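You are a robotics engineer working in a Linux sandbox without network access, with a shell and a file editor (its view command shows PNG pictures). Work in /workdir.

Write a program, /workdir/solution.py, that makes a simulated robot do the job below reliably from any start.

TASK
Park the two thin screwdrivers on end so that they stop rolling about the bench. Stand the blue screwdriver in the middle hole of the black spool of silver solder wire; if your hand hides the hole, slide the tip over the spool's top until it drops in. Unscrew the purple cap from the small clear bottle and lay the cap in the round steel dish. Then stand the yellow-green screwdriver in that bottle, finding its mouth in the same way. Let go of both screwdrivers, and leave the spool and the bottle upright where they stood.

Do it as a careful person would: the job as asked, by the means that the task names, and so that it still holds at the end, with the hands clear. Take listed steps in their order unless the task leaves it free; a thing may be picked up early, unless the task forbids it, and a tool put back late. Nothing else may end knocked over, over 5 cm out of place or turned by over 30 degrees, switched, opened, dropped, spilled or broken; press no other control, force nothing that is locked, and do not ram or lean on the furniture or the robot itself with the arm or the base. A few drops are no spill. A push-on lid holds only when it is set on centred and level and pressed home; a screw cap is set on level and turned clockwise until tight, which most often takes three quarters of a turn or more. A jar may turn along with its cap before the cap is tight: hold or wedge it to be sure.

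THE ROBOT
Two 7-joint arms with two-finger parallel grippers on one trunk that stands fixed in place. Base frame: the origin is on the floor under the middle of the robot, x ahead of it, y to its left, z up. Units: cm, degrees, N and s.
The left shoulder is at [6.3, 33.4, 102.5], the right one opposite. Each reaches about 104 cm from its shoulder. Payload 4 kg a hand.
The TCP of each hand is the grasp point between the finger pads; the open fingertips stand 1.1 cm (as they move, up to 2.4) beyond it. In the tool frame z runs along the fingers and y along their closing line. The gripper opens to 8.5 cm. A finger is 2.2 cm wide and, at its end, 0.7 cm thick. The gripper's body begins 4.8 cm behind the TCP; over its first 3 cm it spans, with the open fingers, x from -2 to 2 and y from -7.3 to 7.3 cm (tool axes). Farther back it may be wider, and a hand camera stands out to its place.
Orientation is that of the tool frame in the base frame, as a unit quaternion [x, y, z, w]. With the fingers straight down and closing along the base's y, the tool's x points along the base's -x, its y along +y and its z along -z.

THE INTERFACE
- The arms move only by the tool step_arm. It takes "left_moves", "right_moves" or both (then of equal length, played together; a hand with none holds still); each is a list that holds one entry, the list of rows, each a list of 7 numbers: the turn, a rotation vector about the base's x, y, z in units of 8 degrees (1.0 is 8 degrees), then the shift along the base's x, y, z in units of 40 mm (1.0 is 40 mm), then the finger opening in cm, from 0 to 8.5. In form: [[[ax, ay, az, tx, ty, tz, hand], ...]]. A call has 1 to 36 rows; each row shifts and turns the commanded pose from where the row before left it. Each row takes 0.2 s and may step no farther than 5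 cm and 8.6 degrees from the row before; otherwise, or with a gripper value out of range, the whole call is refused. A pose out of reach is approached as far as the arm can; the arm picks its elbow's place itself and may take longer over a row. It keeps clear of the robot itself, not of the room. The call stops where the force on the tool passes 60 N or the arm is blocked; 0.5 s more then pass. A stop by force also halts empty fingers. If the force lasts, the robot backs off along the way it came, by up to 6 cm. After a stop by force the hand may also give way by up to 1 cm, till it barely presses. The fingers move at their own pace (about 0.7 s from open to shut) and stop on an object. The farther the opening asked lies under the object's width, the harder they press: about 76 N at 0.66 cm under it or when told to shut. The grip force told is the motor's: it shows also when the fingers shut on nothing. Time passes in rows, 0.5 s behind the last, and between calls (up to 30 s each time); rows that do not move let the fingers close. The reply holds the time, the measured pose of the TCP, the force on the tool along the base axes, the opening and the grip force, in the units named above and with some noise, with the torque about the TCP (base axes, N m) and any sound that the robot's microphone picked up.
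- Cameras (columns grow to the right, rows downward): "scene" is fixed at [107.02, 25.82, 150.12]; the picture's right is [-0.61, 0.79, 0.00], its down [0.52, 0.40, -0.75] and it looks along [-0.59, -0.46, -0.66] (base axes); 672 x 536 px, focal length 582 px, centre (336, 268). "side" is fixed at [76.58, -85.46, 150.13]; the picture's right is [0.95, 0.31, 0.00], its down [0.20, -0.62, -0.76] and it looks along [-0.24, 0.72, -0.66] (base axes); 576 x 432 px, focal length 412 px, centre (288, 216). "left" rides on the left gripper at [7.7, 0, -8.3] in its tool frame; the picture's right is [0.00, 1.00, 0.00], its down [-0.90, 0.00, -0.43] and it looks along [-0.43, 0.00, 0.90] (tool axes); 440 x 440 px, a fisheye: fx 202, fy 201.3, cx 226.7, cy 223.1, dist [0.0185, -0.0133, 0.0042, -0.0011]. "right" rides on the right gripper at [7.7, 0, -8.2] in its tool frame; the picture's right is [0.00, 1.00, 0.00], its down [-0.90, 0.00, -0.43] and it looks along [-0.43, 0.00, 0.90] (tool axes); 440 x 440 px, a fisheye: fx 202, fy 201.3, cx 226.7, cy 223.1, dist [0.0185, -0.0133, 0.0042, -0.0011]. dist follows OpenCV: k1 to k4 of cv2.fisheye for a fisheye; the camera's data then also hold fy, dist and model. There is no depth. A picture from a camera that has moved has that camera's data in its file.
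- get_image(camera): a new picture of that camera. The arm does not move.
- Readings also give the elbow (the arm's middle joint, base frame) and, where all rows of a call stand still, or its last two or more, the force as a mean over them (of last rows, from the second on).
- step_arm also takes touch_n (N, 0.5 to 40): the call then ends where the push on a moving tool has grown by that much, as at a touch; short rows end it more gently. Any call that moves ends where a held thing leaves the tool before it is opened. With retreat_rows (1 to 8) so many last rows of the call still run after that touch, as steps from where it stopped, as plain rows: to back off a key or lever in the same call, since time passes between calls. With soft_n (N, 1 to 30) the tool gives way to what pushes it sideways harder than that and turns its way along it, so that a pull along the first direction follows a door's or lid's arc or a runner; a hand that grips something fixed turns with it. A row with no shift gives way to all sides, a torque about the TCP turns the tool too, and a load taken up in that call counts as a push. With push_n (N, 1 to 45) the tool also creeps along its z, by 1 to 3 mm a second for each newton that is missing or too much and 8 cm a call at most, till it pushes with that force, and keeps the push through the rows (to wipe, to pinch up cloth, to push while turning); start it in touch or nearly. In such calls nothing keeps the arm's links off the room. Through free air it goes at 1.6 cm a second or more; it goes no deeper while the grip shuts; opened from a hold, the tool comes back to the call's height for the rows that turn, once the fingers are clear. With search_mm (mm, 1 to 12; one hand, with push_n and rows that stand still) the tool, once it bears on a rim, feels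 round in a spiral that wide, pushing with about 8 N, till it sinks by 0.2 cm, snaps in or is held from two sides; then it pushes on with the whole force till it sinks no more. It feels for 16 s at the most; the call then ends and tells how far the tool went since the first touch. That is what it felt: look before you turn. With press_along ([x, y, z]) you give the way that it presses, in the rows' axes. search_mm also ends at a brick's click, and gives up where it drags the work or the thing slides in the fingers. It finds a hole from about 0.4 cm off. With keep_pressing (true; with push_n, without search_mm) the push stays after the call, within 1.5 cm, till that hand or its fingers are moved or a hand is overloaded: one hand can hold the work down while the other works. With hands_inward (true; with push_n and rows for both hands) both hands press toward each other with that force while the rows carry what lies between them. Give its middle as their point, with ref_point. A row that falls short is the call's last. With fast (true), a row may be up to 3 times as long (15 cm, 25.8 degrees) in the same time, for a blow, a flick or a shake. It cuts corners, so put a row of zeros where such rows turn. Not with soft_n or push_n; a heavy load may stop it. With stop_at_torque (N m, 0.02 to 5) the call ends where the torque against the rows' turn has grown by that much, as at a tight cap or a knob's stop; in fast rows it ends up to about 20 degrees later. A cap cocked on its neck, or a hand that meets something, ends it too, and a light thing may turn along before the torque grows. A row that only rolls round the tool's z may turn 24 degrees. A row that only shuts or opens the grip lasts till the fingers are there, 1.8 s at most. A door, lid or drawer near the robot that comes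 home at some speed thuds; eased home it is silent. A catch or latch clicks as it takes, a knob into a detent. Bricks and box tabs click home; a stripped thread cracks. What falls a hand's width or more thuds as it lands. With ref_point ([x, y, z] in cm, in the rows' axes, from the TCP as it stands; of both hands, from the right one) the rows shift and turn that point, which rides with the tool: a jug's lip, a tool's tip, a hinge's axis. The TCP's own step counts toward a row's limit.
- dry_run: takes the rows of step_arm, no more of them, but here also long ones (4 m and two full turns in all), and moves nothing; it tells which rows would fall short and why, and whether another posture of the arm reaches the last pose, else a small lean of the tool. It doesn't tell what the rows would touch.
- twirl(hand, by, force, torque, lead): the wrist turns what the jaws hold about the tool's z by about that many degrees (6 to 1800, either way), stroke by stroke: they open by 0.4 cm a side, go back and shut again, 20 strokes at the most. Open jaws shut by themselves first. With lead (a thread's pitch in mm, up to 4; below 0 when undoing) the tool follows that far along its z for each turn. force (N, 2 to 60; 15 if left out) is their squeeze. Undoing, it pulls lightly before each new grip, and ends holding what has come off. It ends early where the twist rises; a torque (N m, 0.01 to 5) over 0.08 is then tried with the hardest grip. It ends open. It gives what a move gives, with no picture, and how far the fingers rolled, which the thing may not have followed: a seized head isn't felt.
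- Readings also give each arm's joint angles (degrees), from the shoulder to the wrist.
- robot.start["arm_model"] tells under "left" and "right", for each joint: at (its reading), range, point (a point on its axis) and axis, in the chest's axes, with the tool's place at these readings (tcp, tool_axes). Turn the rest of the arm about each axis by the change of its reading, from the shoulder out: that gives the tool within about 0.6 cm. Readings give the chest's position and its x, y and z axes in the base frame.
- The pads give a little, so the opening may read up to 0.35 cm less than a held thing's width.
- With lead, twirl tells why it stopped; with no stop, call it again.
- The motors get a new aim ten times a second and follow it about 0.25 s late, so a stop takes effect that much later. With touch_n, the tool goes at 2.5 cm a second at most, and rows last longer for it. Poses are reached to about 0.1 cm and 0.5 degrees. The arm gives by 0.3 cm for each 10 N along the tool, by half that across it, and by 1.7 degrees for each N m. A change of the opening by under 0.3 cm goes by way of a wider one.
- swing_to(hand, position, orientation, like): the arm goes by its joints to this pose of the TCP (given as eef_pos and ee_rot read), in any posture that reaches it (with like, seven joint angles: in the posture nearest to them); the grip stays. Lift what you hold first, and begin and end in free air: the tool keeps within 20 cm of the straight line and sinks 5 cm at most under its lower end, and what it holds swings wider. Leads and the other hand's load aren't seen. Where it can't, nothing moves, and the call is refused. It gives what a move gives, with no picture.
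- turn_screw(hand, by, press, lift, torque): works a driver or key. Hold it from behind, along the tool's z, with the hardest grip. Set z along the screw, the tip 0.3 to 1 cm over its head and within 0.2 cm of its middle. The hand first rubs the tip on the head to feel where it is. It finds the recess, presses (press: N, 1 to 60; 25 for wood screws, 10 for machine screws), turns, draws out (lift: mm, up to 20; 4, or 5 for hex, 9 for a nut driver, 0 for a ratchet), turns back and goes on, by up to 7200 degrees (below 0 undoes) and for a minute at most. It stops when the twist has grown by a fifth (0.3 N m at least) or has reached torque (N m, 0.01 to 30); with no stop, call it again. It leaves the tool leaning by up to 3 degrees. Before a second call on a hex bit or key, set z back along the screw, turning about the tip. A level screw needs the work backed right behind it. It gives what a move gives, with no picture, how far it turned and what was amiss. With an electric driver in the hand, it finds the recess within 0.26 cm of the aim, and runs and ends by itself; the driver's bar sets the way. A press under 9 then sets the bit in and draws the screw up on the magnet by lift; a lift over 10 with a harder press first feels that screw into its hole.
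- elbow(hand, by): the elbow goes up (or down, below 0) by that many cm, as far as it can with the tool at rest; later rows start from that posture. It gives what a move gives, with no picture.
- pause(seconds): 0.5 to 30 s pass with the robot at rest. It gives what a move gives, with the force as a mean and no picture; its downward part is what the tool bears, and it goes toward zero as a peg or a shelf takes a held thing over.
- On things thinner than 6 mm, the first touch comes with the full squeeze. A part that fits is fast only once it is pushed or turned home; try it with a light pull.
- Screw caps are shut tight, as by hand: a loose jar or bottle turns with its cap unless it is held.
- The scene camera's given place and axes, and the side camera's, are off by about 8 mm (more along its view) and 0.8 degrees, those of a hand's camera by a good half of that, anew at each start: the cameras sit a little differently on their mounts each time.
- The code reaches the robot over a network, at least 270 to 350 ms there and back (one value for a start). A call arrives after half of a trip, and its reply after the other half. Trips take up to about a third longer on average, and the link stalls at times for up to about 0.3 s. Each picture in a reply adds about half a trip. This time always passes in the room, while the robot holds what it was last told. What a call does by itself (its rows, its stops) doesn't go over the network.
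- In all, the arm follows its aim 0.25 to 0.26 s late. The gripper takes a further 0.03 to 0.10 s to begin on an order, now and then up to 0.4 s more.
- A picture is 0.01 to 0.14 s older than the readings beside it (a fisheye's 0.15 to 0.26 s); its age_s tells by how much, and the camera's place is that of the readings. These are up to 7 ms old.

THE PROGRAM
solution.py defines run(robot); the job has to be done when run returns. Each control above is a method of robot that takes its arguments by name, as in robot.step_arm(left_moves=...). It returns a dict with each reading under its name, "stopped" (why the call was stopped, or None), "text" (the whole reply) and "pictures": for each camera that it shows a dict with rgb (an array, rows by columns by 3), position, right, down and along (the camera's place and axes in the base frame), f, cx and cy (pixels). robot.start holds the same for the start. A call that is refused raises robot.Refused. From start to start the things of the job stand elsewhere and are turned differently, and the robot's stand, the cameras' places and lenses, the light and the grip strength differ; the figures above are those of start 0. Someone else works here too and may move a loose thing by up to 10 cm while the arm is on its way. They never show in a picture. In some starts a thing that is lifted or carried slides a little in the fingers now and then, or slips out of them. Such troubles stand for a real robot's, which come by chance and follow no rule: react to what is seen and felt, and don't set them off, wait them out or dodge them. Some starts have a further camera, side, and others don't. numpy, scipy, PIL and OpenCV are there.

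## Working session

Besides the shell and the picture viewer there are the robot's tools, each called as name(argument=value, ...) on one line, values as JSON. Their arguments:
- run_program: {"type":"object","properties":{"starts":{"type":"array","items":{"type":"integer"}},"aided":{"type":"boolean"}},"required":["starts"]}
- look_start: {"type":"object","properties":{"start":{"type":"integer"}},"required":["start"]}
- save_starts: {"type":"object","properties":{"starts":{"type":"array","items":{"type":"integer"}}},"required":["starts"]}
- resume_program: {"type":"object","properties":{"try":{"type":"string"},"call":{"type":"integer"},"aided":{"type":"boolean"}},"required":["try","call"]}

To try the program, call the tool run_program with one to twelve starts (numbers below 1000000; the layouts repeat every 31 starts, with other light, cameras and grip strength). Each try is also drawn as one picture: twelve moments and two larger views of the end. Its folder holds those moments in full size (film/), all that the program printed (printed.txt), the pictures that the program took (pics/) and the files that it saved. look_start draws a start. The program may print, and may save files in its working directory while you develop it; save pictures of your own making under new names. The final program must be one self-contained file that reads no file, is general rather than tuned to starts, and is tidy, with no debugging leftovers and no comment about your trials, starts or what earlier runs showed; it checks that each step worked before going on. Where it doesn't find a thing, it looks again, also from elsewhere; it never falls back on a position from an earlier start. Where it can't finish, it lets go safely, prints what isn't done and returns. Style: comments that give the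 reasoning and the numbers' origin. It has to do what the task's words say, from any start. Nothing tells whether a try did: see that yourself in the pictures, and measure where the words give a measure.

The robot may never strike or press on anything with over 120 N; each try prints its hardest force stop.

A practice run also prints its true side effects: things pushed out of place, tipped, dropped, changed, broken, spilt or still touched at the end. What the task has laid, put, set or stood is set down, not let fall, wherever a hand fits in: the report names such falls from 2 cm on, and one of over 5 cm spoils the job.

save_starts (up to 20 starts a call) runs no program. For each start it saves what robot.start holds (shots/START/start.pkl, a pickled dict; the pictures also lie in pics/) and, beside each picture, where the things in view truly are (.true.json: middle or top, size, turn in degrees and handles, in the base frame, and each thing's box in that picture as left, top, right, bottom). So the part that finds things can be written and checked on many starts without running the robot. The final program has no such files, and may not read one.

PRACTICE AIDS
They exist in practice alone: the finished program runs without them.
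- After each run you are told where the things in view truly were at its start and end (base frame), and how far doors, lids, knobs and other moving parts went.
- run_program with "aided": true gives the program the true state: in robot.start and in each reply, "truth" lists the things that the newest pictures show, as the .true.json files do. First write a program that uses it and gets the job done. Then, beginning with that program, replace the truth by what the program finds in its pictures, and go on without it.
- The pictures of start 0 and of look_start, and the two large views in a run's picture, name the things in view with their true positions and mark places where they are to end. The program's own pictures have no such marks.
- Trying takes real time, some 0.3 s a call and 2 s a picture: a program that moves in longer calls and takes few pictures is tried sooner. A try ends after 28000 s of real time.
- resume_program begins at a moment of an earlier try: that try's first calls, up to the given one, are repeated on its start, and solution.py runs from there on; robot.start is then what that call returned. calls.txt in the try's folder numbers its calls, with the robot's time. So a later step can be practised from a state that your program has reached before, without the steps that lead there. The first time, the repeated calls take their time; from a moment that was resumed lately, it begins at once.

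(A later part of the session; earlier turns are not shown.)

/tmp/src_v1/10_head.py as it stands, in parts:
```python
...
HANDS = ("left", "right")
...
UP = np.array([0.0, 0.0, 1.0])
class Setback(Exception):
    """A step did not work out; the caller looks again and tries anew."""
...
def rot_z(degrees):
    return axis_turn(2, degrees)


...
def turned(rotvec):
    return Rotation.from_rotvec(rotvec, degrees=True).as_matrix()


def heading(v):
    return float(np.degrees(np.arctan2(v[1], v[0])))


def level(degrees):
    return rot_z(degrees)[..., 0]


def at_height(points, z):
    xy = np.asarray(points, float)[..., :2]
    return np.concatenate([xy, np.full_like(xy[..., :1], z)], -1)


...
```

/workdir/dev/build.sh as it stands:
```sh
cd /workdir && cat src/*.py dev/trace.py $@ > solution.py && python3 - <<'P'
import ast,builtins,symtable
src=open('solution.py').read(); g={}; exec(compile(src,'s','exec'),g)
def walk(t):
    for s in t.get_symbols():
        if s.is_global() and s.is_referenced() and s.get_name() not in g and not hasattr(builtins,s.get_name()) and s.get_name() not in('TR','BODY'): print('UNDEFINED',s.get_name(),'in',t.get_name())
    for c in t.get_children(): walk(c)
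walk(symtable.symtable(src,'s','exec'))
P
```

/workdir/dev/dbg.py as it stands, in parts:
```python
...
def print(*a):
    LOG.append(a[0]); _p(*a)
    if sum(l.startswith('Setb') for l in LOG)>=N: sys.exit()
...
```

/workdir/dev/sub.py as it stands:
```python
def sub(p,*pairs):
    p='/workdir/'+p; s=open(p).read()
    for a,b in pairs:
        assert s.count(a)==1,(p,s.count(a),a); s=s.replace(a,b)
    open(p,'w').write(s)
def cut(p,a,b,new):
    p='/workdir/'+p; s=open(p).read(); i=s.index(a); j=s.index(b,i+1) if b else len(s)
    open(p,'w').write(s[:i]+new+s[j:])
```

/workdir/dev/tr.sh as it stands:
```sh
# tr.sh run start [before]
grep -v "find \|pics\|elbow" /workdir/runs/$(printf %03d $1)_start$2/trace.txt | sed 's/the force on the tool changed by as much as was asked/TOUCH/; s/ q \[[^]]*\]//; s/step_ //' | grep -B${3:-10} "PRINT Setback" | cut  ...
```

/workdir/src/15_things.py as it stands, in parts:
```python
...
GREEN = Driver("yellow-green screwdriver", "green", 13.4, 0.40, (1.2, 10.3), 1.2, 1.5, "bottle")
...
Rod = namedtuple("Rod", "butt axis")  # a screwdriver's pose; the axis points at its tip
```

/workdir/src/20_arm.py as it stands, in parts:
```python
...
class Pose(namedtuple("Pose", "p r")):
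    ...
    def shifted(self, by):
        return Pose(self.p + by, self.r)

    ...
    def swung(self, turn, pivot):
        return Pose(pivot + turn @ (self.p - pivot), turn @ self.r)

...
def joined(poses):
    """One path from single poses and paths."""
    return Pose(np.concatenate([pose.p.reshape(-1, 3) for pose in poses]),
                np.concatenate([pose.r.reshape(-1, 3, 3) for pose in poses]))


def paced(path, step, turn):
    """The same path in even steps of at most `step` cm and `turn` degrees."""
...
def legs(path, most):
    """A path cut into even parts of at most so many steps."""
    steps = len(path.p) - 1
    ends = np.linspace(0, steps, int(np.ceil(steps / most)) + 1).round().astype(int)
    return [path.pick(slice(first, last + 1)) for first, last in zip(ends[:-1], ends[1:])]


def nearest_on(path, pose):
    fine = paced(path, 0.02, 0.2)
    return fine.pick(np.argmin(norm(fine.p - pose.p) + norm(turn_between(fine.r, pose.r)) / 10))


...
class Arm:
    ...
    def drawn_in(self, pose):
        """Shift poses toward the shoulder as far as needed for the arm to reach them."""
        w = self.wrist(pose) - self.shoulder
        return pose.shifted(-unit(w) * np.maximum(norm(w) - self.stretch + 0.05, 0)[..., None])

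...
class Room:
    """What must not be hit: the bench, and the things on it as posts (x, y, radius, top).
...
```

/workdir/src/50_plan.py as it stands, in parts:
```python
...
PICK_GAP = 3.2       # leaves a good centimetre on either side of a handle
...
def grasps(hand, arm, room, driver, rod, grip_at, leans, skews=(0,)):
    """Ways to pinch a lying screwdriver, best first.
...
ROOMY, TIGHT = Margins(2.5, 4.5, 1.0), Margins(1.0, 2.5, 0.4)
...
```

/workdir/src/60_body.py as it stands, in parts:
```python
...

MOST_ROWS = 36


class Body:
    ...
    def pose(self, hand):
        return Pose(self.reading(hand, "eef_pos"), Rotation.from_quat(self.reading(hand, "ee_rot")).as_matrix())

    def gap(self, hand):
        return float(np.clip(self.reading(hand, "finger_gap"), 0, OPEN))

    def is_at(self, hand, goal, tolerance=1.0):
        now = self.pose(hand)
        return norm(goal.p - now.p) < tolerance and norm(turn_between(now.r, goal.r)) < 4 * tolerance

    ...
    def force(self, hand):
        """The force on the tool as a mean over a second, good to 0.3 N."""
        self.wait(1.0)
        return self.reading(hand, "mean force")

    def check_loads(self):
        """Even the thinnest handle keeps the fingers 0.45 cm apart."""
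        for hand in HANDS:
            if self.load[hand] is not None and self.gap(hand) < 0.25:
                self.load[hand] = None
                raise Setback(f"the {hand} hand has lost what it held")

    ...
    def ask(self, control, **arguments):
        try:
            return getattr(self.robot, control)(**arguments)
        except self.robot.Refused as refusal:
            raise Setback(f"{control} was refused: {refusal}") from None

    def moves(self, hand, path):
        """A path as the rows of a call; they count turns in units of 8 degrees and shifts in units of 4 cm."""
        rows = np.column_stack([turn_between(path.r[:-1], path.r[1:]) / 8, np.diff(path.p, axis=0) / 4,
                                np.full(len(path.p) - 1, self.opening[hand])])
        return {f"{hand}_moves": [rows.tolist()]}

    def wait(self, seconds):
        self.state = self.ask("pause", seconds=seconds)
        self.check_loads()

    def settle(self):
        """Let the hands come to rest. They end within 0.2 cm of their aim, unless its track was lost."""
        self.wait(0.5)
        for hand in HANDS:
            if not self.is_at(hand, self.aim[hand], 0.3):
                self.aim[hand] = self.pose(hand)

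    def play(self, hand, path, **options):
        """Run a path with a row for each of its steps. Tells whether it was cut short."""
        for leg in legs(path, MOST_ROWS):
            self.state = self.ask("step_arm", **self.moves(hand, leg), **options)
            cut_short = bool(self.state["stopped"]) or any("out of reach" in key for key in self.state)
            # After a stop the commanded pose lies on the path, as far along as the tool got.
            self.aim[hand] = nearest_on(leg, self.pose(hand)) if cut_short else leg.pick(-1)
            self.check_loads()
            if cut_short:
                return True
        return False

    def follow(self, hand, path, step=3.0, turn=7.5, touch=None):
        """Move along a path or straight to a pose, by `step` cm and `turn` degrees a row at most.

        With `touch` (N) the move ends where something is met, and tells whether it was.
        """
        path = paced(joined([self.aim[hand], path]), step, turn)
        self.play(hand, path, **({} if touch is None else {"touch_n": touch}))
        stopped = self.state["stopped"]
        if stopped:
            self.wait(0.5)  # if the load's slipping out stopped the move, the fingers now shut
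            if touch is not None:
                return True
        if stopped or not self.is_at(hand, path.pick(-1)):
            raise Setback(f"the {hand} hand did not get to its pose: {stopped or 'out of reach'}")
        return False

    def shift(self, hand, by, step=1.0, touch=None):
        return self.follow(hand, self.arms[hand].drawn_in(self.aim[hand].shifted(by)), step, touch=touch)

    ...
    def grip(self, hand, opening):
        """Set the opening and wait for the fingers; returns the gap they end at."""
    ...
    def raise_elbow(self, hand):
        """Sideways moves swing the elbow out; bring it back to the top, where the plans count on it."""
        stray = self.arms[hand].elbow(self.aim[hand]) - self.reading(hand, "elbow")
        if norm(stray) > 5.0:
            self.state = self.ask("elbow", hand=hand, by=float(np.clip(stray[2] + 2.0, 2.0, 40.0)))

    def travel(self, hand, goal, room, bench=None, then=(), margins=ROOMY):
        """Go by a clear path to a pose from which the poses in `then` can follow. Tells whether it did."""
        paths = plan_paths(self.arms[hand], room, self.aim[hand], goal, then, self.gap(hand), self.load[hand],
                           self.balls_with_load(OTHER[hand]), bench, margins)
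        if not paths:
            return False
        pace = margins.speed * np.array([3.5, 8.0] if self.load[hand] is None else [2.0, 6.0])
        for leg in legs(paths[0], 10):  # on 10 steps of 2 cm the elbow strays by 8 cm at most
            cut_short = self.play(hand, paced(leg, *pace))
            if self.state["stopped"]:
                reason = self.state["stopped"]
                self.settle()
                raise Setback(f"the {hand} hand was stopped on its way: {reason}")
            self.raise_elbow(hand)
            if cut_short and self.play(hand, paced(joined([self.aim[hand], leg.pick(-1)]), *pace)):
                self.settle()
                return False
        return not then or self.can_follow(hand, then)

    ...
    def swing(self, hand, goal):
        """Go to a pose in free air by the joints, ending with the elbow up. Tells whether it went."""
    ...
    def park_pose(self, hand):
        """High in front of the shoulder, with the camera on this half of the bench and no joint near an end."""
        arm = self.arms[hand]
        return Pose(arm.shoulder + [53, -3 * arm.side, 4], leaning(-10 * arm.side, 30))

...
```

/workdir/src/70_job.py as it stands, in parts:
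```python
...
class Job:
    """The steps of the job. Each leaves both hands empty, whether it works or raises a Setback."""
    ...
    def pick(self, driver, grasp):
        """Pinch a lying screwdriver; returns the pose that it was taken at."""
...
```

```bash
cd /workdir && sh dev/tr.sh 12 34 9
```

```text
[75]   r 2  t 124.2 [71.0, -7.96, 80.57] F [-0.3, -0.4, -0.2] g 3.25  
[76]   r 1  t 125.4 [71.0, -7.96, 80.54] F [-0.1, 0.11, 0.18] g 1.68  
[77]     TRUTH blue screwdriver [69.3, -10.7, 78.5] -> [69.6, -10.9, 78.5] -25.0 4
[77]   r 1  t 126.6 [71.0, -7.96, 80.55] F [-0.15, 0.09, 0.23] g 1.06  
[78]   r 5  t 128.6 [71.01, -7.87, 83.63] F [-0.8, -0.9, 0.6] g 1.06  
[78] >> insert 
[78] >> take_stance 
[79]     TRUTH blue screwdriver [69.6, -10.8, 81.5] -> [70.5, -8.8, 78.5] -23.0 45
[79]   r 10  t 130.7 [73.52, -1.1, 87.67] F [1.4, -0.7, 0.5] g 0.0  stopped in row 7 (right hand): the held thing left the tool; the commanded pose is now the measured one
[79] PRINT Setback: the right hand has lost what it held.
--
[88] >> pick 
[89]   r 1  t 148.2 [59.12, -30.25, 106.64] F [-0.08, -0.14, -0.2] g 3.23  
[90]   r 5  t 150.0 [65.22, -17.89, 100.38] F [0.3, 0.6, -0.1] g 3.23  
[91]   r 5  t 152.2 [71.37, -5.68, 94.13] F [-0.2, 0.2, -0.8] g 3.23  
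[92]    go True 0.0s
[98]     TRUTH blue screwdriver [70.5, -8.8, 78.5] -> [75.0, -10.8, 78.5] -22.0 45
[98]   r 3  t 158.3 [71.88, -5.53, 85.24] F [0.4, 0.1, -0.4] g 3.23  
[99]     TRUTH blue screwdriver [75.0, -10.8, 78.5] -> [78.1, -12.1, 78.5] -17.0 45
[99]    go True 0.0s
[104] PRINT Setback: the blue screwdriver has moved.
--
[417]    go True 0.0s
[418]     TRUTH green screwdriver [72.1, 6.4, 81.0] -> [72.0, 6.3, 78.8] -44.0 5
[418]   l 8 2.5 t 620.3 [75.67, 10.38, 81.29] F [0.8, 0.0, -0.1] g 0.84  
[419]     TRUTH green screwdriver [72.0, 6.3, 78.8] -> [71.9, 6.4, 78.4] -44.0 5
[419]   l 23 2.5 t 623.2 [75.64, 10.51, 80.83] F [-0.1, -0.2, 1.5] g 0.84  stopped in row 10 (left hand): TOUCH
[421]   l 1  t 625.5 [75.71, 10.49, 80.92] F [0.3, -0.6, -0.6] g 0.84  
[422]   l 1  t 626.7 [75.71, 10.49, 80.92] F [0.02, 0.29, -0.13] g 1.4  
[423]   l 1  t 627.9 [75.7, 10.49, 80.91] F [0.12, -0.06, 0.24] g 3.2  
[424]   l 6  t 629.9 [75.79, 10.51, 85.98] F [0.2, -0.2, 0.2] g 3.2  
[424] PRINT Setback: the left hand did not get to its pose: out of reach.
--
[455]   l 4 4.0 t 668.4 [75.88, 10.8, 81.08] F [-0.3, -0.6, -0.2] g 3.22  
[456]   l 18 2.5 t 671.6 [75.78, 10.82, 80.63] F [0.6, -0.9, 0.3] g 3.22  stopped in row 12 (left hand): TOUCH
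[458]   l 2  t 674.1 [75.79, 10.67, 80.73] F [0.2, 0.1, -0.2] g 3.22  
[459]   l 1  t 675.2 [75.79, 10.68, 80.74] F [-0.07, -0.16, -0.08] g 1.43  
[460]     TRUTH green screwdriver [72.1, 6.4, 78.4] -> [73.0, 5.7, 78.4] 148.0 135
[460]   l 1  t 676.9 [75.91, 10.61, 81.21] F [0.14, 0.03, 1.68] g 0.0  stopped in row 1 (left hand): the held thing left the tool; the commanded pose is now the measured one
[461]     TRUTH green screwdriver [73.0, 5.7, 78.4] -> [72.4, 6.2, 78.4] 147.0 135
[461]   l 1  t 678.3 [75.9, 10.61, 81.18] F [-0.02, -0.41, 0.45] g 3.21  
[462]   l 6  t 680.4 [75.86, 10.63, 86.26] F [0.3, 0.5, 0.0] g 3.21  
[462] PRINT Setback: the fingers missed the yellow-green screwdriver.
--
[532]    go True 0.0s
[533]     TRUTH green screwdriver [72.4, 6.4, 80.7] -> [72.6, 6.5, 78.8] 146.0 131
[533]   l 8 2.5 t 798.2 [75.53, 11.31, 81.15] F [1.1, 0.2, -0.4] g 0.82  
[534]     TRUTH green screwdriver [72.6, 6.5, 78.8] -> [72.5, 6.3, 78.4] 147.0 131
[534]   l 23 2.5 t 801.1 [75.43, 11.17, 80.73] F [-0.1, -0.4, 1.2] g 0.82  stopped in row 10 (left hand): TOUCH
[536]   l 1  t 803.4 [75.44, 11.28, 80.79] F [0.2, 0.2, 0.3] g 0.82  
[537]   l 1  t 804.5 [75.46, 11.26, 80.82] F [0.12, 0.07, -0.08] g 1.3  
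[538]   l 1  t 805.8 [75.46, 11.26, 80.82] F [-0.07, -0.03, 0.24] g 3.23  
[539]   l 6  t 807.8 [75.43, 11.26, 85.73] F [1.0, -1.1, -0.3] g 3.23  
[539] PRINT Setback: the left hand did not get to its pose: out of reach.
--
[571]   l 18 2.5 t 849.9 [75.63, 11.21, 80.46] F [0.4, 0.1, 0.7] g 3.16  stopped in row 14 (left hand): TOUCH
[573]   l 2  t 852.4 [75.53, 11.2, 80.71] F [0.0, 0.5, 0.0] g 3.16  
[574]   l 1  t 853.6 [75.52, 11.2, 80.68] F [0.23, -0.12, -0.16] g 1.39  
[575]   l 1  t 855.0 [75.52, 11.17, 80.71] F [0.04, -0.16, 0.05] g 0.83  
[576]   l 5  t 856.8 [75.48, 11.11, 83.66] F [0.2, -0.2, -0.6] g 0.83  
[576] >> insert 
[576] >> take_stance 
[577]     TRUTH green screwdriver [72.5, 6.4, 81.3] -> [69.0, 8.1, 78.5] -29.0 3
[577]   l 10  t 859.6 [72.14, 10.87, 101.1] F [-0.1, 1.4, 0.9] g 0.02  heard: thud
[577] PRINT Setback: the left hand has lost what it held.
[577] >> survey 
[578]   l 5  t 860.6 [72.19, 10.92, 101.03] F [-0.5, 0.8, -0.2] g 0.02  stopped in row 1 (left hand): the held thing left the tool; the commanded pose is now the measured one
[579] PRINT Setback: the left hand was stopped on its way: stopped in row 1 (left hand): the held thing left the tool; the commanded pose is now the measured one.
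--
[613]   l 5  t 905.0 [71.85, 13.26, 83.7] F [-0.4, 0.5, 0.2] g 0.85  
[613] >> insert 
[613] >> take_stance 
[614]   l 8  t 907.5 [70.88, 11.12, 93.91] F [0.4, -0.7, -0.5] g 0.85  
[615]   l 8  t 909.9 [71.76, 4.45, 95.8] F [-0.1, -0.9, 0.0] g 0.85  
[616]   l 8  t 912.3 [74.59, -1.79, 98.14] F [0.0, -1.7, -0.1] g 0.85  
[617]   l 7  t 914.5 [77.6, -7.23, 100.31] F [0.2, 1.3, 0.4] g 0.85  
[618]     TRUTH green screwdriver [83.0, -9.3, 97.5] -> [72.1, -20.4, 78.4] 122.0 0
[618]   l 7  t 916.7 [78.92, -12.45, 102.04] F [-0.1, 0.5, 0.7] g 0.0  heard: thud
[618] PRINT Setback: the left hand has lost what it held.
[618] >> survey 
[619]   l 5  t 917.7 [78.86, -12.48, 101.91] F [0.1, 0.0, -0.9] g 0.0  stopped in row 1 (left hand): the held thing left the tool; the commanded pose is now the measured one
[620] PRINT Setback: the left hand was stopped on its way: stopped in row 1 (left hand): the held thing left the tool; the commanded pose is now the measured one.
```

```bash
cd /workdir && cat > dev/exp2.py <<'E'

def _run(robot):
    job=Job(robot); b=job.body; out=open('exp.txt','w')
    for h in HANDS: b.swing(h,b.park_pose(h))
    robot.get_image(camera='scene')
    D=GREEN; name='green screwdriver'; room=Room(78.0,{})
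    T=lambda n:np.array(TR.truth[n]['centre'],float)
    room=Room(78.0,{'bottle':at_height(T('small clear bottle'),78),'spool':at_height(T('solder spool'),78)})
    home=None
    for lean,roll,ease,op in CONFIGS:
        try:
            t=TR.truth[name]; ax=level(t['yaw']-90)
            if home is not None and ax@home.axis<0: ax=-ax
            rod=Rod(at_height(t['centre'],78.4)-ax*D.length/2,ax); home=home or rod
            c=[g for h in HANDS for g in grasps(h,b.arms[h],room,D,rod,D.grip_at,[lean]) if abs(abs(np.degrees(np.arcsin(g.pose.r[2,1])))-roll)<1 and h==HAND]
            if not c: _bi.print(lean,roll,'no grasp',file=out); continue
            g=c[0]; h=g.hand; b.grip(h,PICK_GAP)
            assert b.travel(h,b.arms[h].drawn_in(g.pose.shifted(3*UP)),room,margins=TIGHT)
            b.follow(h,g.pose.shifted(.6*UP),.6); b.follow(h,g.pose.shifted(-.6*UP),.07,touch=2.5)
            tz=b.aim[h].p[2]-g.pose.p[2]; f0=b.force(h)[2]
            if ease: b.shift(h,ease*UP)
            b.grip(h,1.4); f1=b.force(h)[2]; gap=b.grip(h,op); f2=b.force(h)[2]; P=b.aim[h]; zc=b.pose(h).p[2]-g.pose.p[2]
            loc=lambda:(T(name)-b.pose(h).p)@b.pose(h).r
            b.play(h,paced(joined([P,P.shifted(3*UP)]),.7,5)); l0=loc(); g0=b.gap(h)
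            up=b.arms[h].drawn_in(P.shifted(9*UP)); sw=up.swung(turned(30*np.cross(UP,ax)),up.p)
            for k in range(2): b.play(h,paced(joined([b.aim[h],up,sw,up]),2,6))
            b.wait(5); l1=loc(); g1=b.gap(h)
            _bi.print(f'lean {lean} roll {roll} ease {ease} op {op}: touch {tz:.2f} close {zc:.2f} F {f0:.1f} {f1:.1f} {f2:.1f} grip {b.state[h+"_gripper_force"]} gaps {gap:.2f} {g0:.2f} {g1:.2f}','off',l0-(g.rod.butt+g.rod.axis*D.length/2),'slide',l1-l0,file=out,flush=True)
            b.play(h,paced(joined([b.aim[h],P.shifted(2*UP)]),1.5,6))
            if g1>.65: b.play(h,paced(joined([b.aim[h],P.shifted(.2*UP+home.butt-rod.butt).swung(rot_z(heading(home.axis)-heading(ax)),home.butt)]),.5,6))
            b.grip(h,1.3); b.grip(h,3.2); b.play(h,paced(joined([b.aim[h],P.shifted(3*UP)]),1.5,6))
        except Setback as e: _bi.print('setback',e,file=out,flush=True)
    _bi.print(open('exp.txt').read()[-300:])
HAND='right'
CONFIGS=[(l,r,e,o) for o in (0,.45) for l,r in ((0,0),(20,0),(20,8),(40,0)) for e in (0,.12,.25)]
E
sh dev/build.sh dev/exp2.py
```

```text
UNDEFINED o in top
UNDEFINED l in top
UNDEFINED r in top
UNDEFINED e in top
```

run_program(starts=[37,32], aided=true)

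```text
start 37: the program ran to its end; ended at 376 s after 178 calls; force stops 0; side effects: none; picture: runs/013_start37/film.png
truly, at the start (base frame, cm): blue screwdriver middle [73.0, -9.2, 78.5], turned -151.0 degrees; solder spool middle [61.5, 7.6, 79.4], turned -89.0 degrees; small clear bottle middle [70.4, -21.7, 83.6], turned 129.0 degrees; steel parts dish middle [71.2, -50.7, 80.1], turned 93.0 degrees; green screwdriver middle [72.1, 2.8, 78.4], turned 119.0 degrees
truly, at the end (base frame, cm): blue screwdriver middle [73.0, -9.2, 78.5], turned -151.0 degrees; solder spool middle [61.5, 7.6, 79.4], turned -89.0 degrees; small clear bottle middle [70.4, -21.7, 83.6], turned 129.0 degrees; steel parts dish middle [71.2, -50.7, 80.1], turned 93.0 degrees; green screwdriver middle [71.8, 2.4, 78.4], turned 119.0 degrees; lid middle [70.4, -21.7, 88.6], turned 129.0 degrees; charging cable middle [88.6, 20.6, 78.2]; tape scrap middle [102.6, -1.8, 78.1], turned -175.0 degrees; usb plug middle [84.6, 56.5, 110.0], turned 108.0 degrees; yellow parts tray middle [102.4, 7.7, 79.0], turned -94.0 degrees; short old battery middle [103.3, 6.7, 79.5], turned -88.0 degrees; earbud middle [86.7, 55.3, 112.1], turned 130.0 degrees; spares case middle [105.0, 3.0, 80.7], turned -107.0 degrees; thin old battery middle [104.9, 6.3, 81.3], turned -128.0 degrees; thick usb cable middle [84.9, 55.9, 121.7]; speaker frame middle [105.3, 9.9, 80.8], turned -62.0 degrees
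ck the right hand did not get to its pose: out of reach
setback the right hand did not get to its pose: out of reach
setback the right hand did not get to its pose: out of reach
setback the right hand did not get to its pose: out of reach
setback the right hand did not get to its pose: out of reach

calls 178 pics 5 cpu 1

start 32: the program ran to its end; ended at 335 s after 155 calls; force stops 0; side effects: none; picture: runs/013_start32/film.png
truly, at the start (base frame, cm): blue screwdriver middle [67.4, -21.1, 78.5], turned 8.0 degrees; solder spool middle [82.2, -10.6, 79.4], turned 6.0 degrees; small clear bottle middle [81.6, -25.1, 83.6], turned 0.0 degrees; steel parts dish middle [82.5, -46.9, 80.1], turned -42.0 degrees; green screwdriver middle [71.6, -7.9, 78.4], turned 148.0 degrees
truly, at the end (base frame, cm): blue screwdriver middle [67.4, -21.2, 78.5], turned 8.0 degrees; solder spool middle [82.2, -10.6, 79.4], turned 6.0 degrees; small clear bottle middle [81.6, -25.1, 83.6], turned 0.0 degrees; steel parts dish middle [82.5, -46.9, 80.1], turned -42.0 degrees; green screwdriver middle [70.9, -9.4, 78.4], turned 54.0 degrees; lid middle [81.6, -25.1, 88.6], turned 0.0 degrees; usb plug middle [111.1, -20.0, 79.1], turned -90.0 degrees; charger switch middle [114.7, -20.0, 82.0], turned to -9.0 degrees (shut -9.0, open 9.0); tape scrap middle [112.6, 3.2, 78.1], turned -175.0 degrees; bench charger middle [117.0, -20.0, 79.8], turned -90.0 degrees
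truly, parts that move: charger switch turns from -9 (shut) to 9 (open) degrees: -9 at the start, -9 to -9 on the way, -9 at the end
n 0 roll 0 ease 0.12 op 0.45: touch -0.13 close -0.01 F 0.2 -0.0 -0.1 grip 0.0 gaps 0.36 0.36 0.36 off [ 0.13 -0.26  3.01] slide [ 0.78 -1.05  5.64]
lean 0 roll 0 ease 0.25 op 0.45: touch -0.13 close 0.14 F 0.1 -0.1 -0.1 grip 0.0 gaps 0.35 0.35 0.35 off [ 0.05 -0.33  3.05] slide [ 0.84 -1.03  5.74]

calls 155 pics 5 cpu 1
```

```bash
cd /workdir && cat runs/013_start37/exp.txt; echo; cat runs/013_start32/exp.txt
```

```text
lean 0 roll 0 ease 0 op 0: touch -0.13 close -0.07 F 0.2 2.2 3.0 grip 59.5 gaps 0.79 0.01 0.01 off [-0.22  0.12  2.83] slide [0.89 0.01 5.69]
lean 0 roll 0 ease 0.12 op 0: touch -0.11 close -0.01 F 0.1 0.0 0.2 grip 74.5 gaps 0.82 0.82 0.82 off [ 0.2  -0.   -0.03] slide [-0.02 -0.03  0.05]
lean 0 roll 0 ease 0.25 op 0: touch -0.13 close 0.08 F 0.2 0.1 0.1 grip 73.5 gaps 0.86 0.86 0.86 off [ 0.53 -0.04  0.11] slide [0.01 0.02 0.02]
lean 20 roll 0 ease 0 op 0: touch -0.13 close -0.06 F 0.1 2.4 3.0 grip 73.5 gaps 0.79 0.79 0.75 off [ 0.66 -0.02  0.2 ] slide [-0.57  0.01  0.43]
lean 20 roll 0 ease 0.12 op 0: touch -0.15 close -0.01 F 0.2 -0.0 0.1 grip 73.5 gaps 0.78 0.78 0.78 off [ 0.56 -0.    0.63] slide [-0.22 -0.01  0.07]
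setback the right hand did not get to its pose: out of reach
setback the right hand did not get to its pose: out of reach
lean 20 roll 8 ease 0.12 op 0: touch 0.03 close 0.11 F 0.1 0.2 0.0 grip 74.1 gaps 0.77 0.77 0.78 off [ 0.48 -0.02  0.74] slide [-0.01 -0.    0.04]
lean 20 roll 8 ease 0.25 op 0: touch 0.01 close 0.51 F -0.1 -0.0 3.9 grip 59.4 gaps 0.00 0.00 0.00 off [ 0.16 -0.09  1.52] slide [-3.2   1.12  7.45]
40 0 no grasp
40 0 no grasp
40 0 no grasp
setback the right hand did not get to its pose: out of reach
lean 0 roll 0 ease 0.12 op 0.45: touch -0.07 close 0.04 F 0.1 -0.1 0.2 grip 24.4 gaps 0.84 0.84 0.84 off [ 0.9  -0.    0.42] slide [ 0.01  0.03 -0.04]
setback the right hand did not get to its pose: out of reach
setback the right hand did not get to its pose: out of reach
setback the right hand did not get to its pose: out of reach
setback the right hand did not get to its pose: out of reach
setback the right hand did not get to its pose: out of reach
setback the right hand did not get to its pose: out of reach
setback the right hand did not get to its pose: out of reach
40 0 no grasp
40 0 no grasp
40 0 no grasp

lean 0 roll 0 ease 0 op 0: touch -0.11 close -0.04 F 0.4 2.3 2.7 grip 70.7 gaps 0.81 0.81 0.81 off [ 0.02 -0.05 -0.06] slide [-0.07  0.08  0.09]
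lean 0 roll 0 ease 0.12 op 0: touch -0.13 close -0.03 F -0.1 -0.1 0.1 grip 70.3 gaps 0.86 0.86 0.86 off [ 0.15 -0.01  1.11] slide [-0.01  0.02  0.03]
lean 0 roll 0 ease 0.25 op 0: touch -0.13 close 0.09 F 0.0 0.0 -0.1 grip 70.6 gaps 0.83 0.83 0.81 off [ 0.32 -0.01  0.13] slide [-0.13  0.01  0.16]
lean 20 roll 0 ease 0 op 0: touch -0.11 close -0.06 F 0.1 2.2 2.9 grip 70.9 gaps 0.77 0.77 0.77 off [ 0.4  -0.02  0.09] slide [0.06 0.04 0.05]
lean 20 roll 0 ease 0.12 op 0: touch -0.13 close -0.01 F -0.0 0.0 -0.0 grip 56.4 gaps 0.76 0.76 0.00 off [ 0.4  -0.05  0.19] slide [-4.62  0.57  8.07]
20 0 no grasp
20 8 no grasp
20 8 no grasp
20 8 no grasp
40 0 no grasp
40 0 no grasp
40 0 no grasp
lean 0 roll 0 ease 0 op 0.45: touch -0.11 close -0.10 F 0.2 2.5 2.1 grip 0.0 gaps 0.42 0.42 0.42 off [ 0.12 -0.31  2.84] slide [ 0.78 -1.01  5.71]
lean 0 roll 0 ease 0.12 op 0.45: touch -0.13 close -0.01 F 0.2 -0.0 -0.1 grip 0.0 gaps 0.36 0.36 0.36 off [ 0.13 -0.26  3.01] slide [ 0.78 -1.05  5.64]
lean 0 roll 0 ease 0.25 op 0.45: touch -0.13 close 0.14 F 0.1 -0.1 -0.1 grip 0.0 gaps 0.35 0.35 0.35 off [ 0.05 -0.33  3.05] slide [ 0.84 -1.03  5.74]
20 0 no grasp
20 0 no grasp
20 0 no grasp
20 8 no grasp
20 8 no grasp
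20 8 no grasp
40 0 no grasp
40 0 no grasp
40 0 no grasp
```

```bash
cd /workdir && sed 's/the force on the tool changed by as much as was asked/TOUCH/; s/step_ //' runs/013_start37/trace.txt | cut -c1-230 | sed -n '4,22p;88,104p'; grep "out of reach" runs/012_start34/trace.txt | grep -v elbow | cut -c1-300; grep -B6 "lay_down" runs/012_start34/trace.txt | cut -c1-200 | head -24
```

```text
[7]   r 14  t 23.5 [63.29, -14.94, 94.9] F [1.1, 0.0, 0.1] g 3.18 q [18, 34, 0, 80, 1, 51, 1]  
[8]   r 14  t 27.1 [67.69, 0.26, 83.46] F [0.4, -0.5, -0.3] g 3.18 q [28, 68, -2, 30, 2, 82, 0]  
[9]   r 5  t 29.0 [67.61, 0.28, 81.11] F [0.5, 0.4, -0.2] g 3.18 q [28, 68, -2, 32, 2, 79, 0]  
[10]   r 18 2.5 t 33.0 [67.74, 0.24, 80.35] F [-0.5, -0.1, 0.3] g 3.18 q [28, 69, -2, 32, 2, 78, 0]  stopped in row 16 (right hand): TOUCH
[12]   pause r   t 36.2 [67.74, 0.25, 80.35] F [-0.12, -0.04, 0.25] g 3.18 q [28, 69, -2, 32, 2, 78, 0]  
[13]   r 1  t 37.5 [67.76, 0.27, 80.44] F [0.29, 0.09, 1.12] g 1.38 q [28, 69, -2, 32, 2, 78, 0]  
[14]   pause r   t 39.3 [67.76, 0.27, 80.44] F [1.05, 0.56, 2.21] g 1.38 q [28, 69, -2, 32, 2, 78, 0]  
[15]   r 1  t 45.2 [67.71, 0.18, 80.41] F [-0.57, -0.45, 3.04] g 0.79 q [28, 69, -2, 33, 2, 78, 0]  
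[16]   pause r   t 47.0 [67.71, 0.18, 80.41] F [-0.65, -0.65, 3.01] g 0.79 q [28, 69, -2, 33, 2, 78, 0]  
[17]   r 5  t 49.5 [67.68, 0.29, 83.3] F [-0.3, -0.2, -0.1] g 0.01 q [28, 68, -2, 30, 2, 82, 0]  stopped in row 5 (right hand): the held thing left the tool; the commanded pose is now the measured one
[18]   r 14  t 51.6 [67.5, 0.25, 89.12] F [0.2, 1.2, 0.8] g 0.01 q [28, 75, 0, 3, 0, 104, 1]  right hand out of reach, approached as far as the arm can: row 5 (row 5: joint 4 at its end (1 is at the shoulder); short by 0.1 cm and 
[19]   r 11  t 52.9 [67.37, 0.15, 89.29] F [-0.3, -0.4, -0.1] g 0.01 q [28, 75, 1, 2, -1, 106, 1]  right hand out of reach, approached as far as the arm can: row 2 (row 2: joint 4 at its end (1 is at the shoulder); short by 0.2 cm
[20]   pause r   t 58.8 [67.36, 0.15, 89.28] F [-0.04, 0.01, -0.12] g 0.01 q [28, 75, 1, 2, -1, 106, 1]  
[21]   r 5  t 60.8 [67.29, 0.17, 82.43] F [-0.2, 0.6, 0.6] g 0.01 q [28, 67, 1, 32, -1, 80, 1]  
[22]   r 1  t 62.1 [67.27, 0.17, 82.39] F [0.25, -0.34, -0.07] g 1.28 q [28, 67, 1, 32, -1, 80, 1]  
[23]   r 1  t 63.3 [67.27, 0.16, 82.39] F [0.05, -0.1, -0.09] g 3.2 q [28, 67, 1, 32, -1, 80, 1]  
[24]   r 1  t 64.5 [67.34, 0.17, 83.4] F [0.5, 0.5, 0.4] g 3.2 q [28, 67, 1, 31, -1, 82, 1]  
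[25]   r 1  t 65.6 [67.32, -0.06, 83.49] F [-1.0, -0.1, 0.3] g 3.2 q [28, 67, 1, 32, -1, 82, 1]  
[26]   r 5  t 67.5 [67.38, -0.12, 80.99] F [-0.6, 0.2, 0.4] g 3.2 q [28, 68, 1, 34, -1, 79, 1]  
[93]   r 11  t 204.7 [66.35, -0.63, 89.75] F [0.0, 0.3, -0.6] g 0.78 q [35, 43, 12, 76, -14, 39, 12]  
[94]   pause r   t 210.5 [66.39, -0.67, 89.71] F [0.04, 0.02, -0.23] g 0.78 q [34, 43, 12, 76, -15, 39, 12]  
[95]   r 5  t 212.4 [66.29, -0.59, 82.66] F [-0.1, 0.7, 0.6] g 0.78 q [33, 48, 10, 80, -16, 30, 13]  
[96]     TRUTH green screwdriver [71.6, 2.4, 80.2] -> [72.0, 2.7, 78.4] 119.0 2
[96]   r 4  t 214.1 [66.65, -0.28, 80.86] F [0.2, 0.7, 0.2] g 0.78 q [33, 50, 9, 80, -16, 28, 13]  
[97]   r 1  t 215.3 [66.64, -0.31, 80.86] F [-0.2, 0.1, -0.06] g 1.25 q [33, 50, 9, 80, -16, 28, 13]  
[98]   r 1  t 216.5 [66.64, -0.31, 80.87] F [-0.02, 0.19, 0.15] g 3.17 q [33, 50, 9, 80, -16, 28, 13]  
[99]   r 2  t 217.8 [66.3, -0.67, 83.65] F [-0.5, 0.0, -0.8] g 3.17 q [33, 48, 10, 80, -15, 31, 13]  
[100]   r 1  t 218.8 [66.49, -0.44, 83.71] F [0.1, 0.6, 0.9] g 3.17 q [34, 48, 10, 79, -15, 31, 12]  
[101]   r 5  t 220.7 [66.54, -0.56, 81.17] F [1.1, 0.6, 0.3] g 3.17 q [33, 50, 9, 80, -16, 28, 13]  
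[102]   r 3  t 222.2 [66.88, -0.73, 83.85] F [-0.4, -0.3, 0.4] g 3.17 q [25, 48, 2, 78, -19, 33, 18]  
[103]   r 5  t 224.2 [66.84, -0.72, 81.33] F [0.3, -0.5, 0.9] g 3.17 q [24, 50, 1, 79, -20, 30, 19]  
[104]   r 2  t 225.4 [66.89, -0.66, 83.79] F [-0.8, -0.9, -0.7] g 3.17 q [25, 48, 1, 78, -19, 33, 18]  
[105]   r 5  t 227.3 [66.9, -0.6, 81.45] F [-0.6, 0.5, -0.4] g 3.17 q [24, 50, 0, 78, -20, 30, 19]  
[106]   r 18 2.5 t 230.6 [66.91, -0.67, 80.86] F [0.2, 0.4, 0.7] g 3.17 q [24, 51, 0, 79, -20, 29, 19]  stopped in row 12 (right hand): TOUCH
[108]   pause r   t 233.7 [66.93, -0.66, 80.86] F [-0.04, 0.04, 0.11] g 3.17 q [24, 51, 0, 78, -20, 29, 19]  
[109]   r 1  t 234.8 [66.9, -0.65, 80.94] F [0.0, -0.6, 0.9] g 3.17 q [24, 51, 0, 78, -20, 29, 19]  
[412]   step_ l 33 2.0 t 608.3 [62.69, -36.17, 103.36] F [-0.5, 0.2, 0.0] g 0.84 q [70, 88, 14, 1, 76, 69, 91]  left hand out of reach, approached as far as the arm can: row 6 (row 6: joint 4 at its end (1 is at the shoulder); short by 0.4 cm and 0.0 degrees)
[424] PRINT Setback: the left hand did not get to its pose: out of reach.
[527]   step_ l 33 2.0 t 786.3 [62.75, -35.97, 103.21] F [-0.3, -0.1, -0.6] g 0.82 q [70, 88, 10, 2, 79, 69, 90]  left hand out of reach, approached as far as the arm can: row 6 (row 6: joint 4 at its end (1 is at the shoulder); short by 0.4 cm and 0.0 degrees)
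[539] PRINT Setback: the left hand did not get to its pose: out of reach.
[135]   step_ r 4 4.0 t 199.4 [78.95, -8.8, 81.19] F [-0.5, 0.7, -0.2] g 3.17 q [7, 70, -18, 35, 2, 63, 61]  
[136]   step_ r 18 2.5 t 202.5 [79.08, -8.84, 80.69] F [-0.3, -0.1, 1.6] g 3.17 q [7, 70, -18, 35, 2, 63, 61]  stopped in row 12 (right hand): the force on the tool changed by as much as was asked
[138]   step_ r 2  t 205.0 [79.0, -8.95, 80.95] F [-0.4, -0.1, 0.2] g 3.17 q [7, 70, -18, 35, 2, 63, 61]  
[139]   step_ r 1  t 206.2 [78.99, -8.93, 80.92] F [-0.05, -0.04, -0.28] g 1.69 q [7, 70, -18, 35, 2, 63, 61]  
[140]   step_ r 1  t 207.6 [79.0, -8.93, 80.92] F [0.33, 0.04, -0.3] g 1.02 q [7, 70, -18, 35, 2, 63, 61]  
[141]   step_ r 5  t 209.3 [78.92, -8.87, 83.75] F [-0.5, -0.4, -0.7] g 1.02 q [8, 68, -18, 34, 2, 66, 60]  
[141] >> lay_down 
--
[409]    find bottle near (0.64 [ 72.14 -55.33  77.98] True)
[410]   step_ l 23  t 600.3 [71.0, -27.87, 104.1] F [0.2, 0.7, -0.9] g 0.84 q [66, 72, 19, 39, 84, 55, 67]  
[411]   step_ l 23  t 605.9 [62.4, -35.58, 103.97] F [-0.2, -0.1, 0.1] g 0.84 q [71, 83, 15, 14, 78, 67, 83]  
[411] >> lower 
[412]   step_ l 33 2.0 t 608.3 [62.69, -36.17, 103.36] F [-0.5, 0.2, 0.0] g 0.84 q [70, 88, 14, 1, 76, 69, 91]  left hand out of reach, approached as far as the arm can: row 6 (row 6: joint 4 at its e
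[413]   step_ l 2  t 609.5 [62.43, -35.46, 104.33] F [0.6, 0.4, 0.0] g 0.84 q [71, 81, 15, 18, 78, 66, 82]  
[413] >> lay_down 
--
[524]    find bottle near (0.63 [ 72.14 -55.31  77.98] True)
[525]   step_ l 23  t 778.8 [70.74, -27.48, 103.95] F [0.0, 0.3, -0.3] g 0.82 q [65, 72, 14, 40, 89, 57, 66]  
[526]   step_ l 23  t 784.2 [62.38, -35.28, 103.85] F [-0.3, -0.8, 1.0] g 0.82 q [71, 81, 11, 17, 82, 68, 82]  
[526] >> lower 
[527]   step_ l 33 2.0 t 786.3 [62.75, -35.97, 103.21] F [-0.3, -0.1, -0.6] g 0.82 q [70, 88, 10, 2, 79, 69, 90]  left hand out of reach, approached as far as the arm can: row 6 (row 6: joint 4 at its
[528]   step_ l 2  t 787.5 [62.56, -35.22, 104.27] F [-0.3, -0.8, -1.1] g 0.82 q [71, 81, 11, 16, 81, 67, 82]  
[528] >> lay_down 
```

```bash
cd /workdir && python3 - <<'E'
exec(open('/workdir/dev/sub.py').read())
B='src/60_body.py'
cut(B,'    def play(self','    def shift(','''    def play(self, hand, path, **options):
        """Run a path with a row for each of its steps. Returns DONE, MET (something) or CUT (short otherwise)."""
        for leg in legs(path, MOST_ROWS):
            self.state = self.ask("step_arm", **self.moves(hand, leg), **options)
            stopped = self.state["stopped"]
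            if stopped or any("out of reach" in key for key in self.state):
                # The commanded pose now lies on the path, as far along as the tool got.
                self.aim[hand] = nearest_on(leg, self.pose(hand))
                self.settle()
                return MET if stopped and "left the tool" not in stopped else CUT
            self.aim[hand] = leg.pick(-1)
            self.check_loads()
        return DONE

    def follow(self, hand, path, step=3.0, turn=7.5, touch=None):
        """Move along a path or straight to a pose, by `step` cm and `turn` degrees a row at most.

        With `touch` (N) the move ends where something is met, and tells whether it was.
        """
        path = paced(joined([self.aim[hand], path]), step, turn)
        met = self.play(hand, path, **({} if touch is None else {"touch_n": touch})) == MET
        if not (met and touch) and not self.is_at(hand, path.pick(-1)):
            self.settle()
            raise Setback(f"the {hand} hand did not get to its pose")
        return met

''')
cut(B,'''            cut_short = self.play(hand, paced(leg''','''        return not then or''','''            outcome = self.play(hand, paced(leg, *pace))
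            if outcome == MET:
                raise Setback(f"the {hand} hand was stopped on its way")
            self.raise_elbow(hand)
            if outcome == CUT and self.play(hand, paced(joined([self.aim[hand], leg.pick(-1)]), *pace)) != DONE:
                return False
''')
sub(B,('MOST_ROWS = 36\n','MOST_ROWS = 36\nDONE, MET, CUT = range(3)  # how a move can end\n'))
sub('dev/exp2.py',("CONFIGS=[(l,r,e,o) for o in (0,.45) for l,r in ((0,0),(20,0),(20,8),(40,0)) for e in (0,.12,.25)]","CONFIGS=[(l,0,0.08,o) for _ in range(3) for o in (0,.35,.5,.62) for l in (0,20)]"),
("turned(30*np.cross(UP,ax))","turned(-30*np.cross(UP,ax)*(-1 if lean else 1))"),("b.wait(5); l1","b.wait(5); b.settle(); l1"))
E
sh dev/build.sh dev/exp2.py; awk '/^\[3[89][0-9]\]|^\[40[0-9]\]/' runs/012_start34/trace.txt | grep -v "step_\|elbow" | cut -c1-200 | tail -32
```

```text
UNDEFINED o in top
UNDEFINED l in top
[385]    go True 0.1s
[388]    watch True 0.2s
[388]    take_stance (4.96 0.00 0.00 0.00)
[388] >> measure 
[393]   pics 124 (le ri sc si) measure
[393]    find_held (0.79 ([-0.66  0.    2.33] [ 1.   -0.    0.01])) 0.1s
[393]    find bottle near (0.58 [ 81.77 -20.02  77.98] False)
[394] >> lower 
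[397]     TRUTH green screwdriver [81.8, -20.3, 86.5] -> [81.8, -20.3, 85.1] -88.0 90
[398] >> measure 
[403]   pics 128 (le ri sc si) measure
[403]    find_held (0.23 ([-1.    0.    2.58] [ 1.   -0.   -0.02])) 0.1s
[403]    find bottle near (0.21 [ 81.18 -19.99  77.98] False)
[403]    find bottle all (0.40 [ 72.14 -55.33  77.98] True)
[404] >> measure 
[409]   pics 132 (le ri sc si) measure
[409]    find_held (0.79 ([-0.77  0.    2.38] [ 1.   -0.    0.01])) 0.1s
[409]    find bottle near (0.64 [ 72.14 -55.33  77.98] True)
```

run_program(starts=[39,70,101], aided=true)

```text
start 39: the program ran to its end; ended at 1043 s after 493 calls; force stops 0; side effects: none; picture: runs/014_start39/film.png
truly, at the start (base frame, cm): blue screwdriver middle [54.2, -3.9, 78.5], turned -2.0 degrees; solder spool middle [58.4, 7.5, 79.4], turned 170.0 degrees; small clear bottle middle [72.4, -28.5, 83.6], turned 41.0 degrees; steel parts dish middle [72.7, -56.6, 80.1], turned 149.0 degrees; green screwdriver middle [57.8, -26.3, 78.4], turned 54.0 degrees; lid middle [72.4, -28.5, 88.6], turned 41.0 degrees
truly, at the end (base frame, cm): blue screwdriver middle [54.2, -3.9, 78.5], turned -2.0 degrees; solder spool middle [58.4, 7.5, 79.4], turned 170.0 degrees; small clear bottle middle [72.4, -28.5, 83.6], turned 41.0 degrees; steel parts dish middle [72.7, -56.6, 80.1], turned 149.0 degrees; green screwdriver middle [57.8, -26.1, 78.4], turned -126.0 degrees; lid middle [72.4, -28.5, 88.6], turned 41.0 degrees; usb plug middle [84.6, 56.5, 110.0], turned 108.0 degrees; earbud middle [86.7, 55.3, 112.1], turned 130.0 degrees; thick usb cable middle [84.9, 55.9, 121.7]; charging cable middle [88.6, 20.6, 78.2]; neckband pod middle [88.0, 61.5, 105.9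], turned 141.0 degrees; usb plug middle [92.7, 58.4, 106.6], turned 129.0 degrees
truly, parts that move: top bench drawer unit drawer slides from 0 (shut) to 273 (open) mm: 0 at the start, 0 to 0 on the way, 0 at the end
lean 0 roll 0 ease 0.08 op 0.62: touch -0.11 close -0.05 F 0.4 1.3 0.0 grip 0.1 gaps 0.79 0.66 0.66 off [-0.04  0.66  2.92] slide [-0.1  -0.05  5.96]
lean 20 roll 0 ease 0.08 op 0.62: touch -0.13 close -0.03 F 0.2 -0.1 0.2 grip 45.6 gaps 0.75 0.75 0.75 off [0.04 0.08 0.12] slide [ 0.02 -0.05 -0.07]

calls 493 pics 5 cpu 2

start 70: the program ran to its end; ended at 875 s after 409 calls; force stops 0; side effects: none; picture: runs/014_start70/film.png
truly, at the start (base frame, cm): blue screwdriver middle [54.2, -3.9, 78.5], turned -2.0 degrees; solder spool middle [58.4, 7.5, 79.4], turned 170.0 degrees; small clear bottle middle [72.4, -28.5, 83.6], turned 41.0 degrees; steel parts dish middle [72.7, -56.6, 80.1], turned 149.0 degrees; green screwdriver middle [57.8, -26.3, 78.4], turned 54.0 degrees; lid middle [72.4, -28.5, 88.6], turned 41.0 degrees
truly, at the end (base frame, cm): blue screwdriver middle [54.2, -3.9, 78.5], turned -2.0 degrees; solder spool middle [58.4, 7.5, 79.4], turned 170.0 degrees; small clear bottle middle [72.4, -28.5, 83.6], turned 41.0 degrees; steel parts dish middle [72.7, -56.6, 80.1], turned 149.0 degrees; green screwdriver middle [57.9, -26.2, 78.4], turned -126.0 degrees; lid middle [72.4, -28.5, 88.6], turned 41.0 degrees; usb plug middle [84.6, 56.5, 110.0], turned 108.0 degrees; charging cable middle [88.6, 20.6, 78.2]; neckband pod middle [88.0, 61.5, 105.9], turned 141.0 degrees; usb plug middle [92.7, 58.4, 106.6], turned 129.0 degrees
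truly, parts that move: top bench drawer unit drawer slides from 0 (shut) to 273 (open) mm: 0 at the start, 0 to 0 on the way, 0 at the end
 roll 0 ease 0.08 op 0.62: touch -0.13 close -0.03 F -0.1 0.0 -0.1 grip 8.5 gaps 0.79 0.79 0.79 off [-0.    0.03  0.  ] slide [ 0.02 -0.07  0.  ]
lean 20 roll 0 ease 0.08 op 0.62: touch -0.15 close -0.01 F 0.3 -0.1 -0.1 grip 45.0 gaps 0.77 0.77 0.77 off [-0.01  0.03  0.04] slide [-0.01 -0.02 -0.09]

calls 409 pics 5 cpu 2

start 101: the program ran to its end; ended at 1029 s after 492 calls; force stops 0; side effects: none; picture: runs/014_start101/film.png
truly, at the start (base frame, cm): blue screwdriver middle [54.2, -3.9, 78.5], turned -2.0 degrees; solder spool middle [58.4, 7.5, 79.4], turned 170.0 degrees; small clear bottle middle [72.4, -28.5, 83.6], turned 41.0 degrees; steel parts dish middle [72.7, -56.6, 80.1], turned 149.0 degrees; green screwdriver middle [57.8, -26.3, 78.4], turned 54.0 degrees
truly, at the end (base frame, cm): blue screwdriver middle [54.2, -3.9, 78.5], turned -2.0 degrees; solder spool middle [58.4, 7.5, 79.4], turned 170.0 degrees; small clear bottle middle [72.4, -28.5, 83.6], turned 41.0 degrees; steel parts dish middle [72.7, -56.6, 80.1], turned 149.0 degrees; green screwdriver middle [57.1, -26.7, 78.4], turned 54.0 degrees; lid middle [72.4, -28.5, 88.6], turned 41.0 degrees; usb plug middle [84.6, 56.5, 110.0], turned 108.0 degrees; earbud middle [86.7, 55.3, 112.1], turned 130.0 degrees; thick usb cable middle [84.9, 55.9, 121.7]; earbud middle [87.6, 55.3, 120.3], turned 127.0 degrees; earphone cable middle [86.9, 55.4, 122.1]; usb plug middle [86.0, 57.1, 121.7], turned 139.0 degrees; charging cable middle [88.6, 20.6, 78.2]; neckband pod middle [88.0, 61.5, 105.9], turned 141.0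 degrees; usb plug middle [92.7, 58.4, 106.6], turned 129.0 degrees
truly, parts that move: top bench drawer unit drawer slides from 0 (shut) to 273 (open) mm: 0 at the start, 0 to 0 on the way, 0 at the end
n 0 roll 0 ease 0.08 op 0.62: touch -0.13 close -0.04 F 0.0 0.0 -0.1 grip 51.3 gaps 0.80 0.80 0.76 off [-0.05 -0.05 -0.01] slide [-0.12  0.02 -0.01]
lean 20 roll 0 ease 0.08 op 0.62: touch -0.15 close -0.02 F 0.3 0.3 0.1 grip 0.1 gaps 0.76 0.76 0.55 off [-0.01  0.    0.05] slide [-3.08  0.37  8.22]

calls 492 pics 5 cpu 2
```

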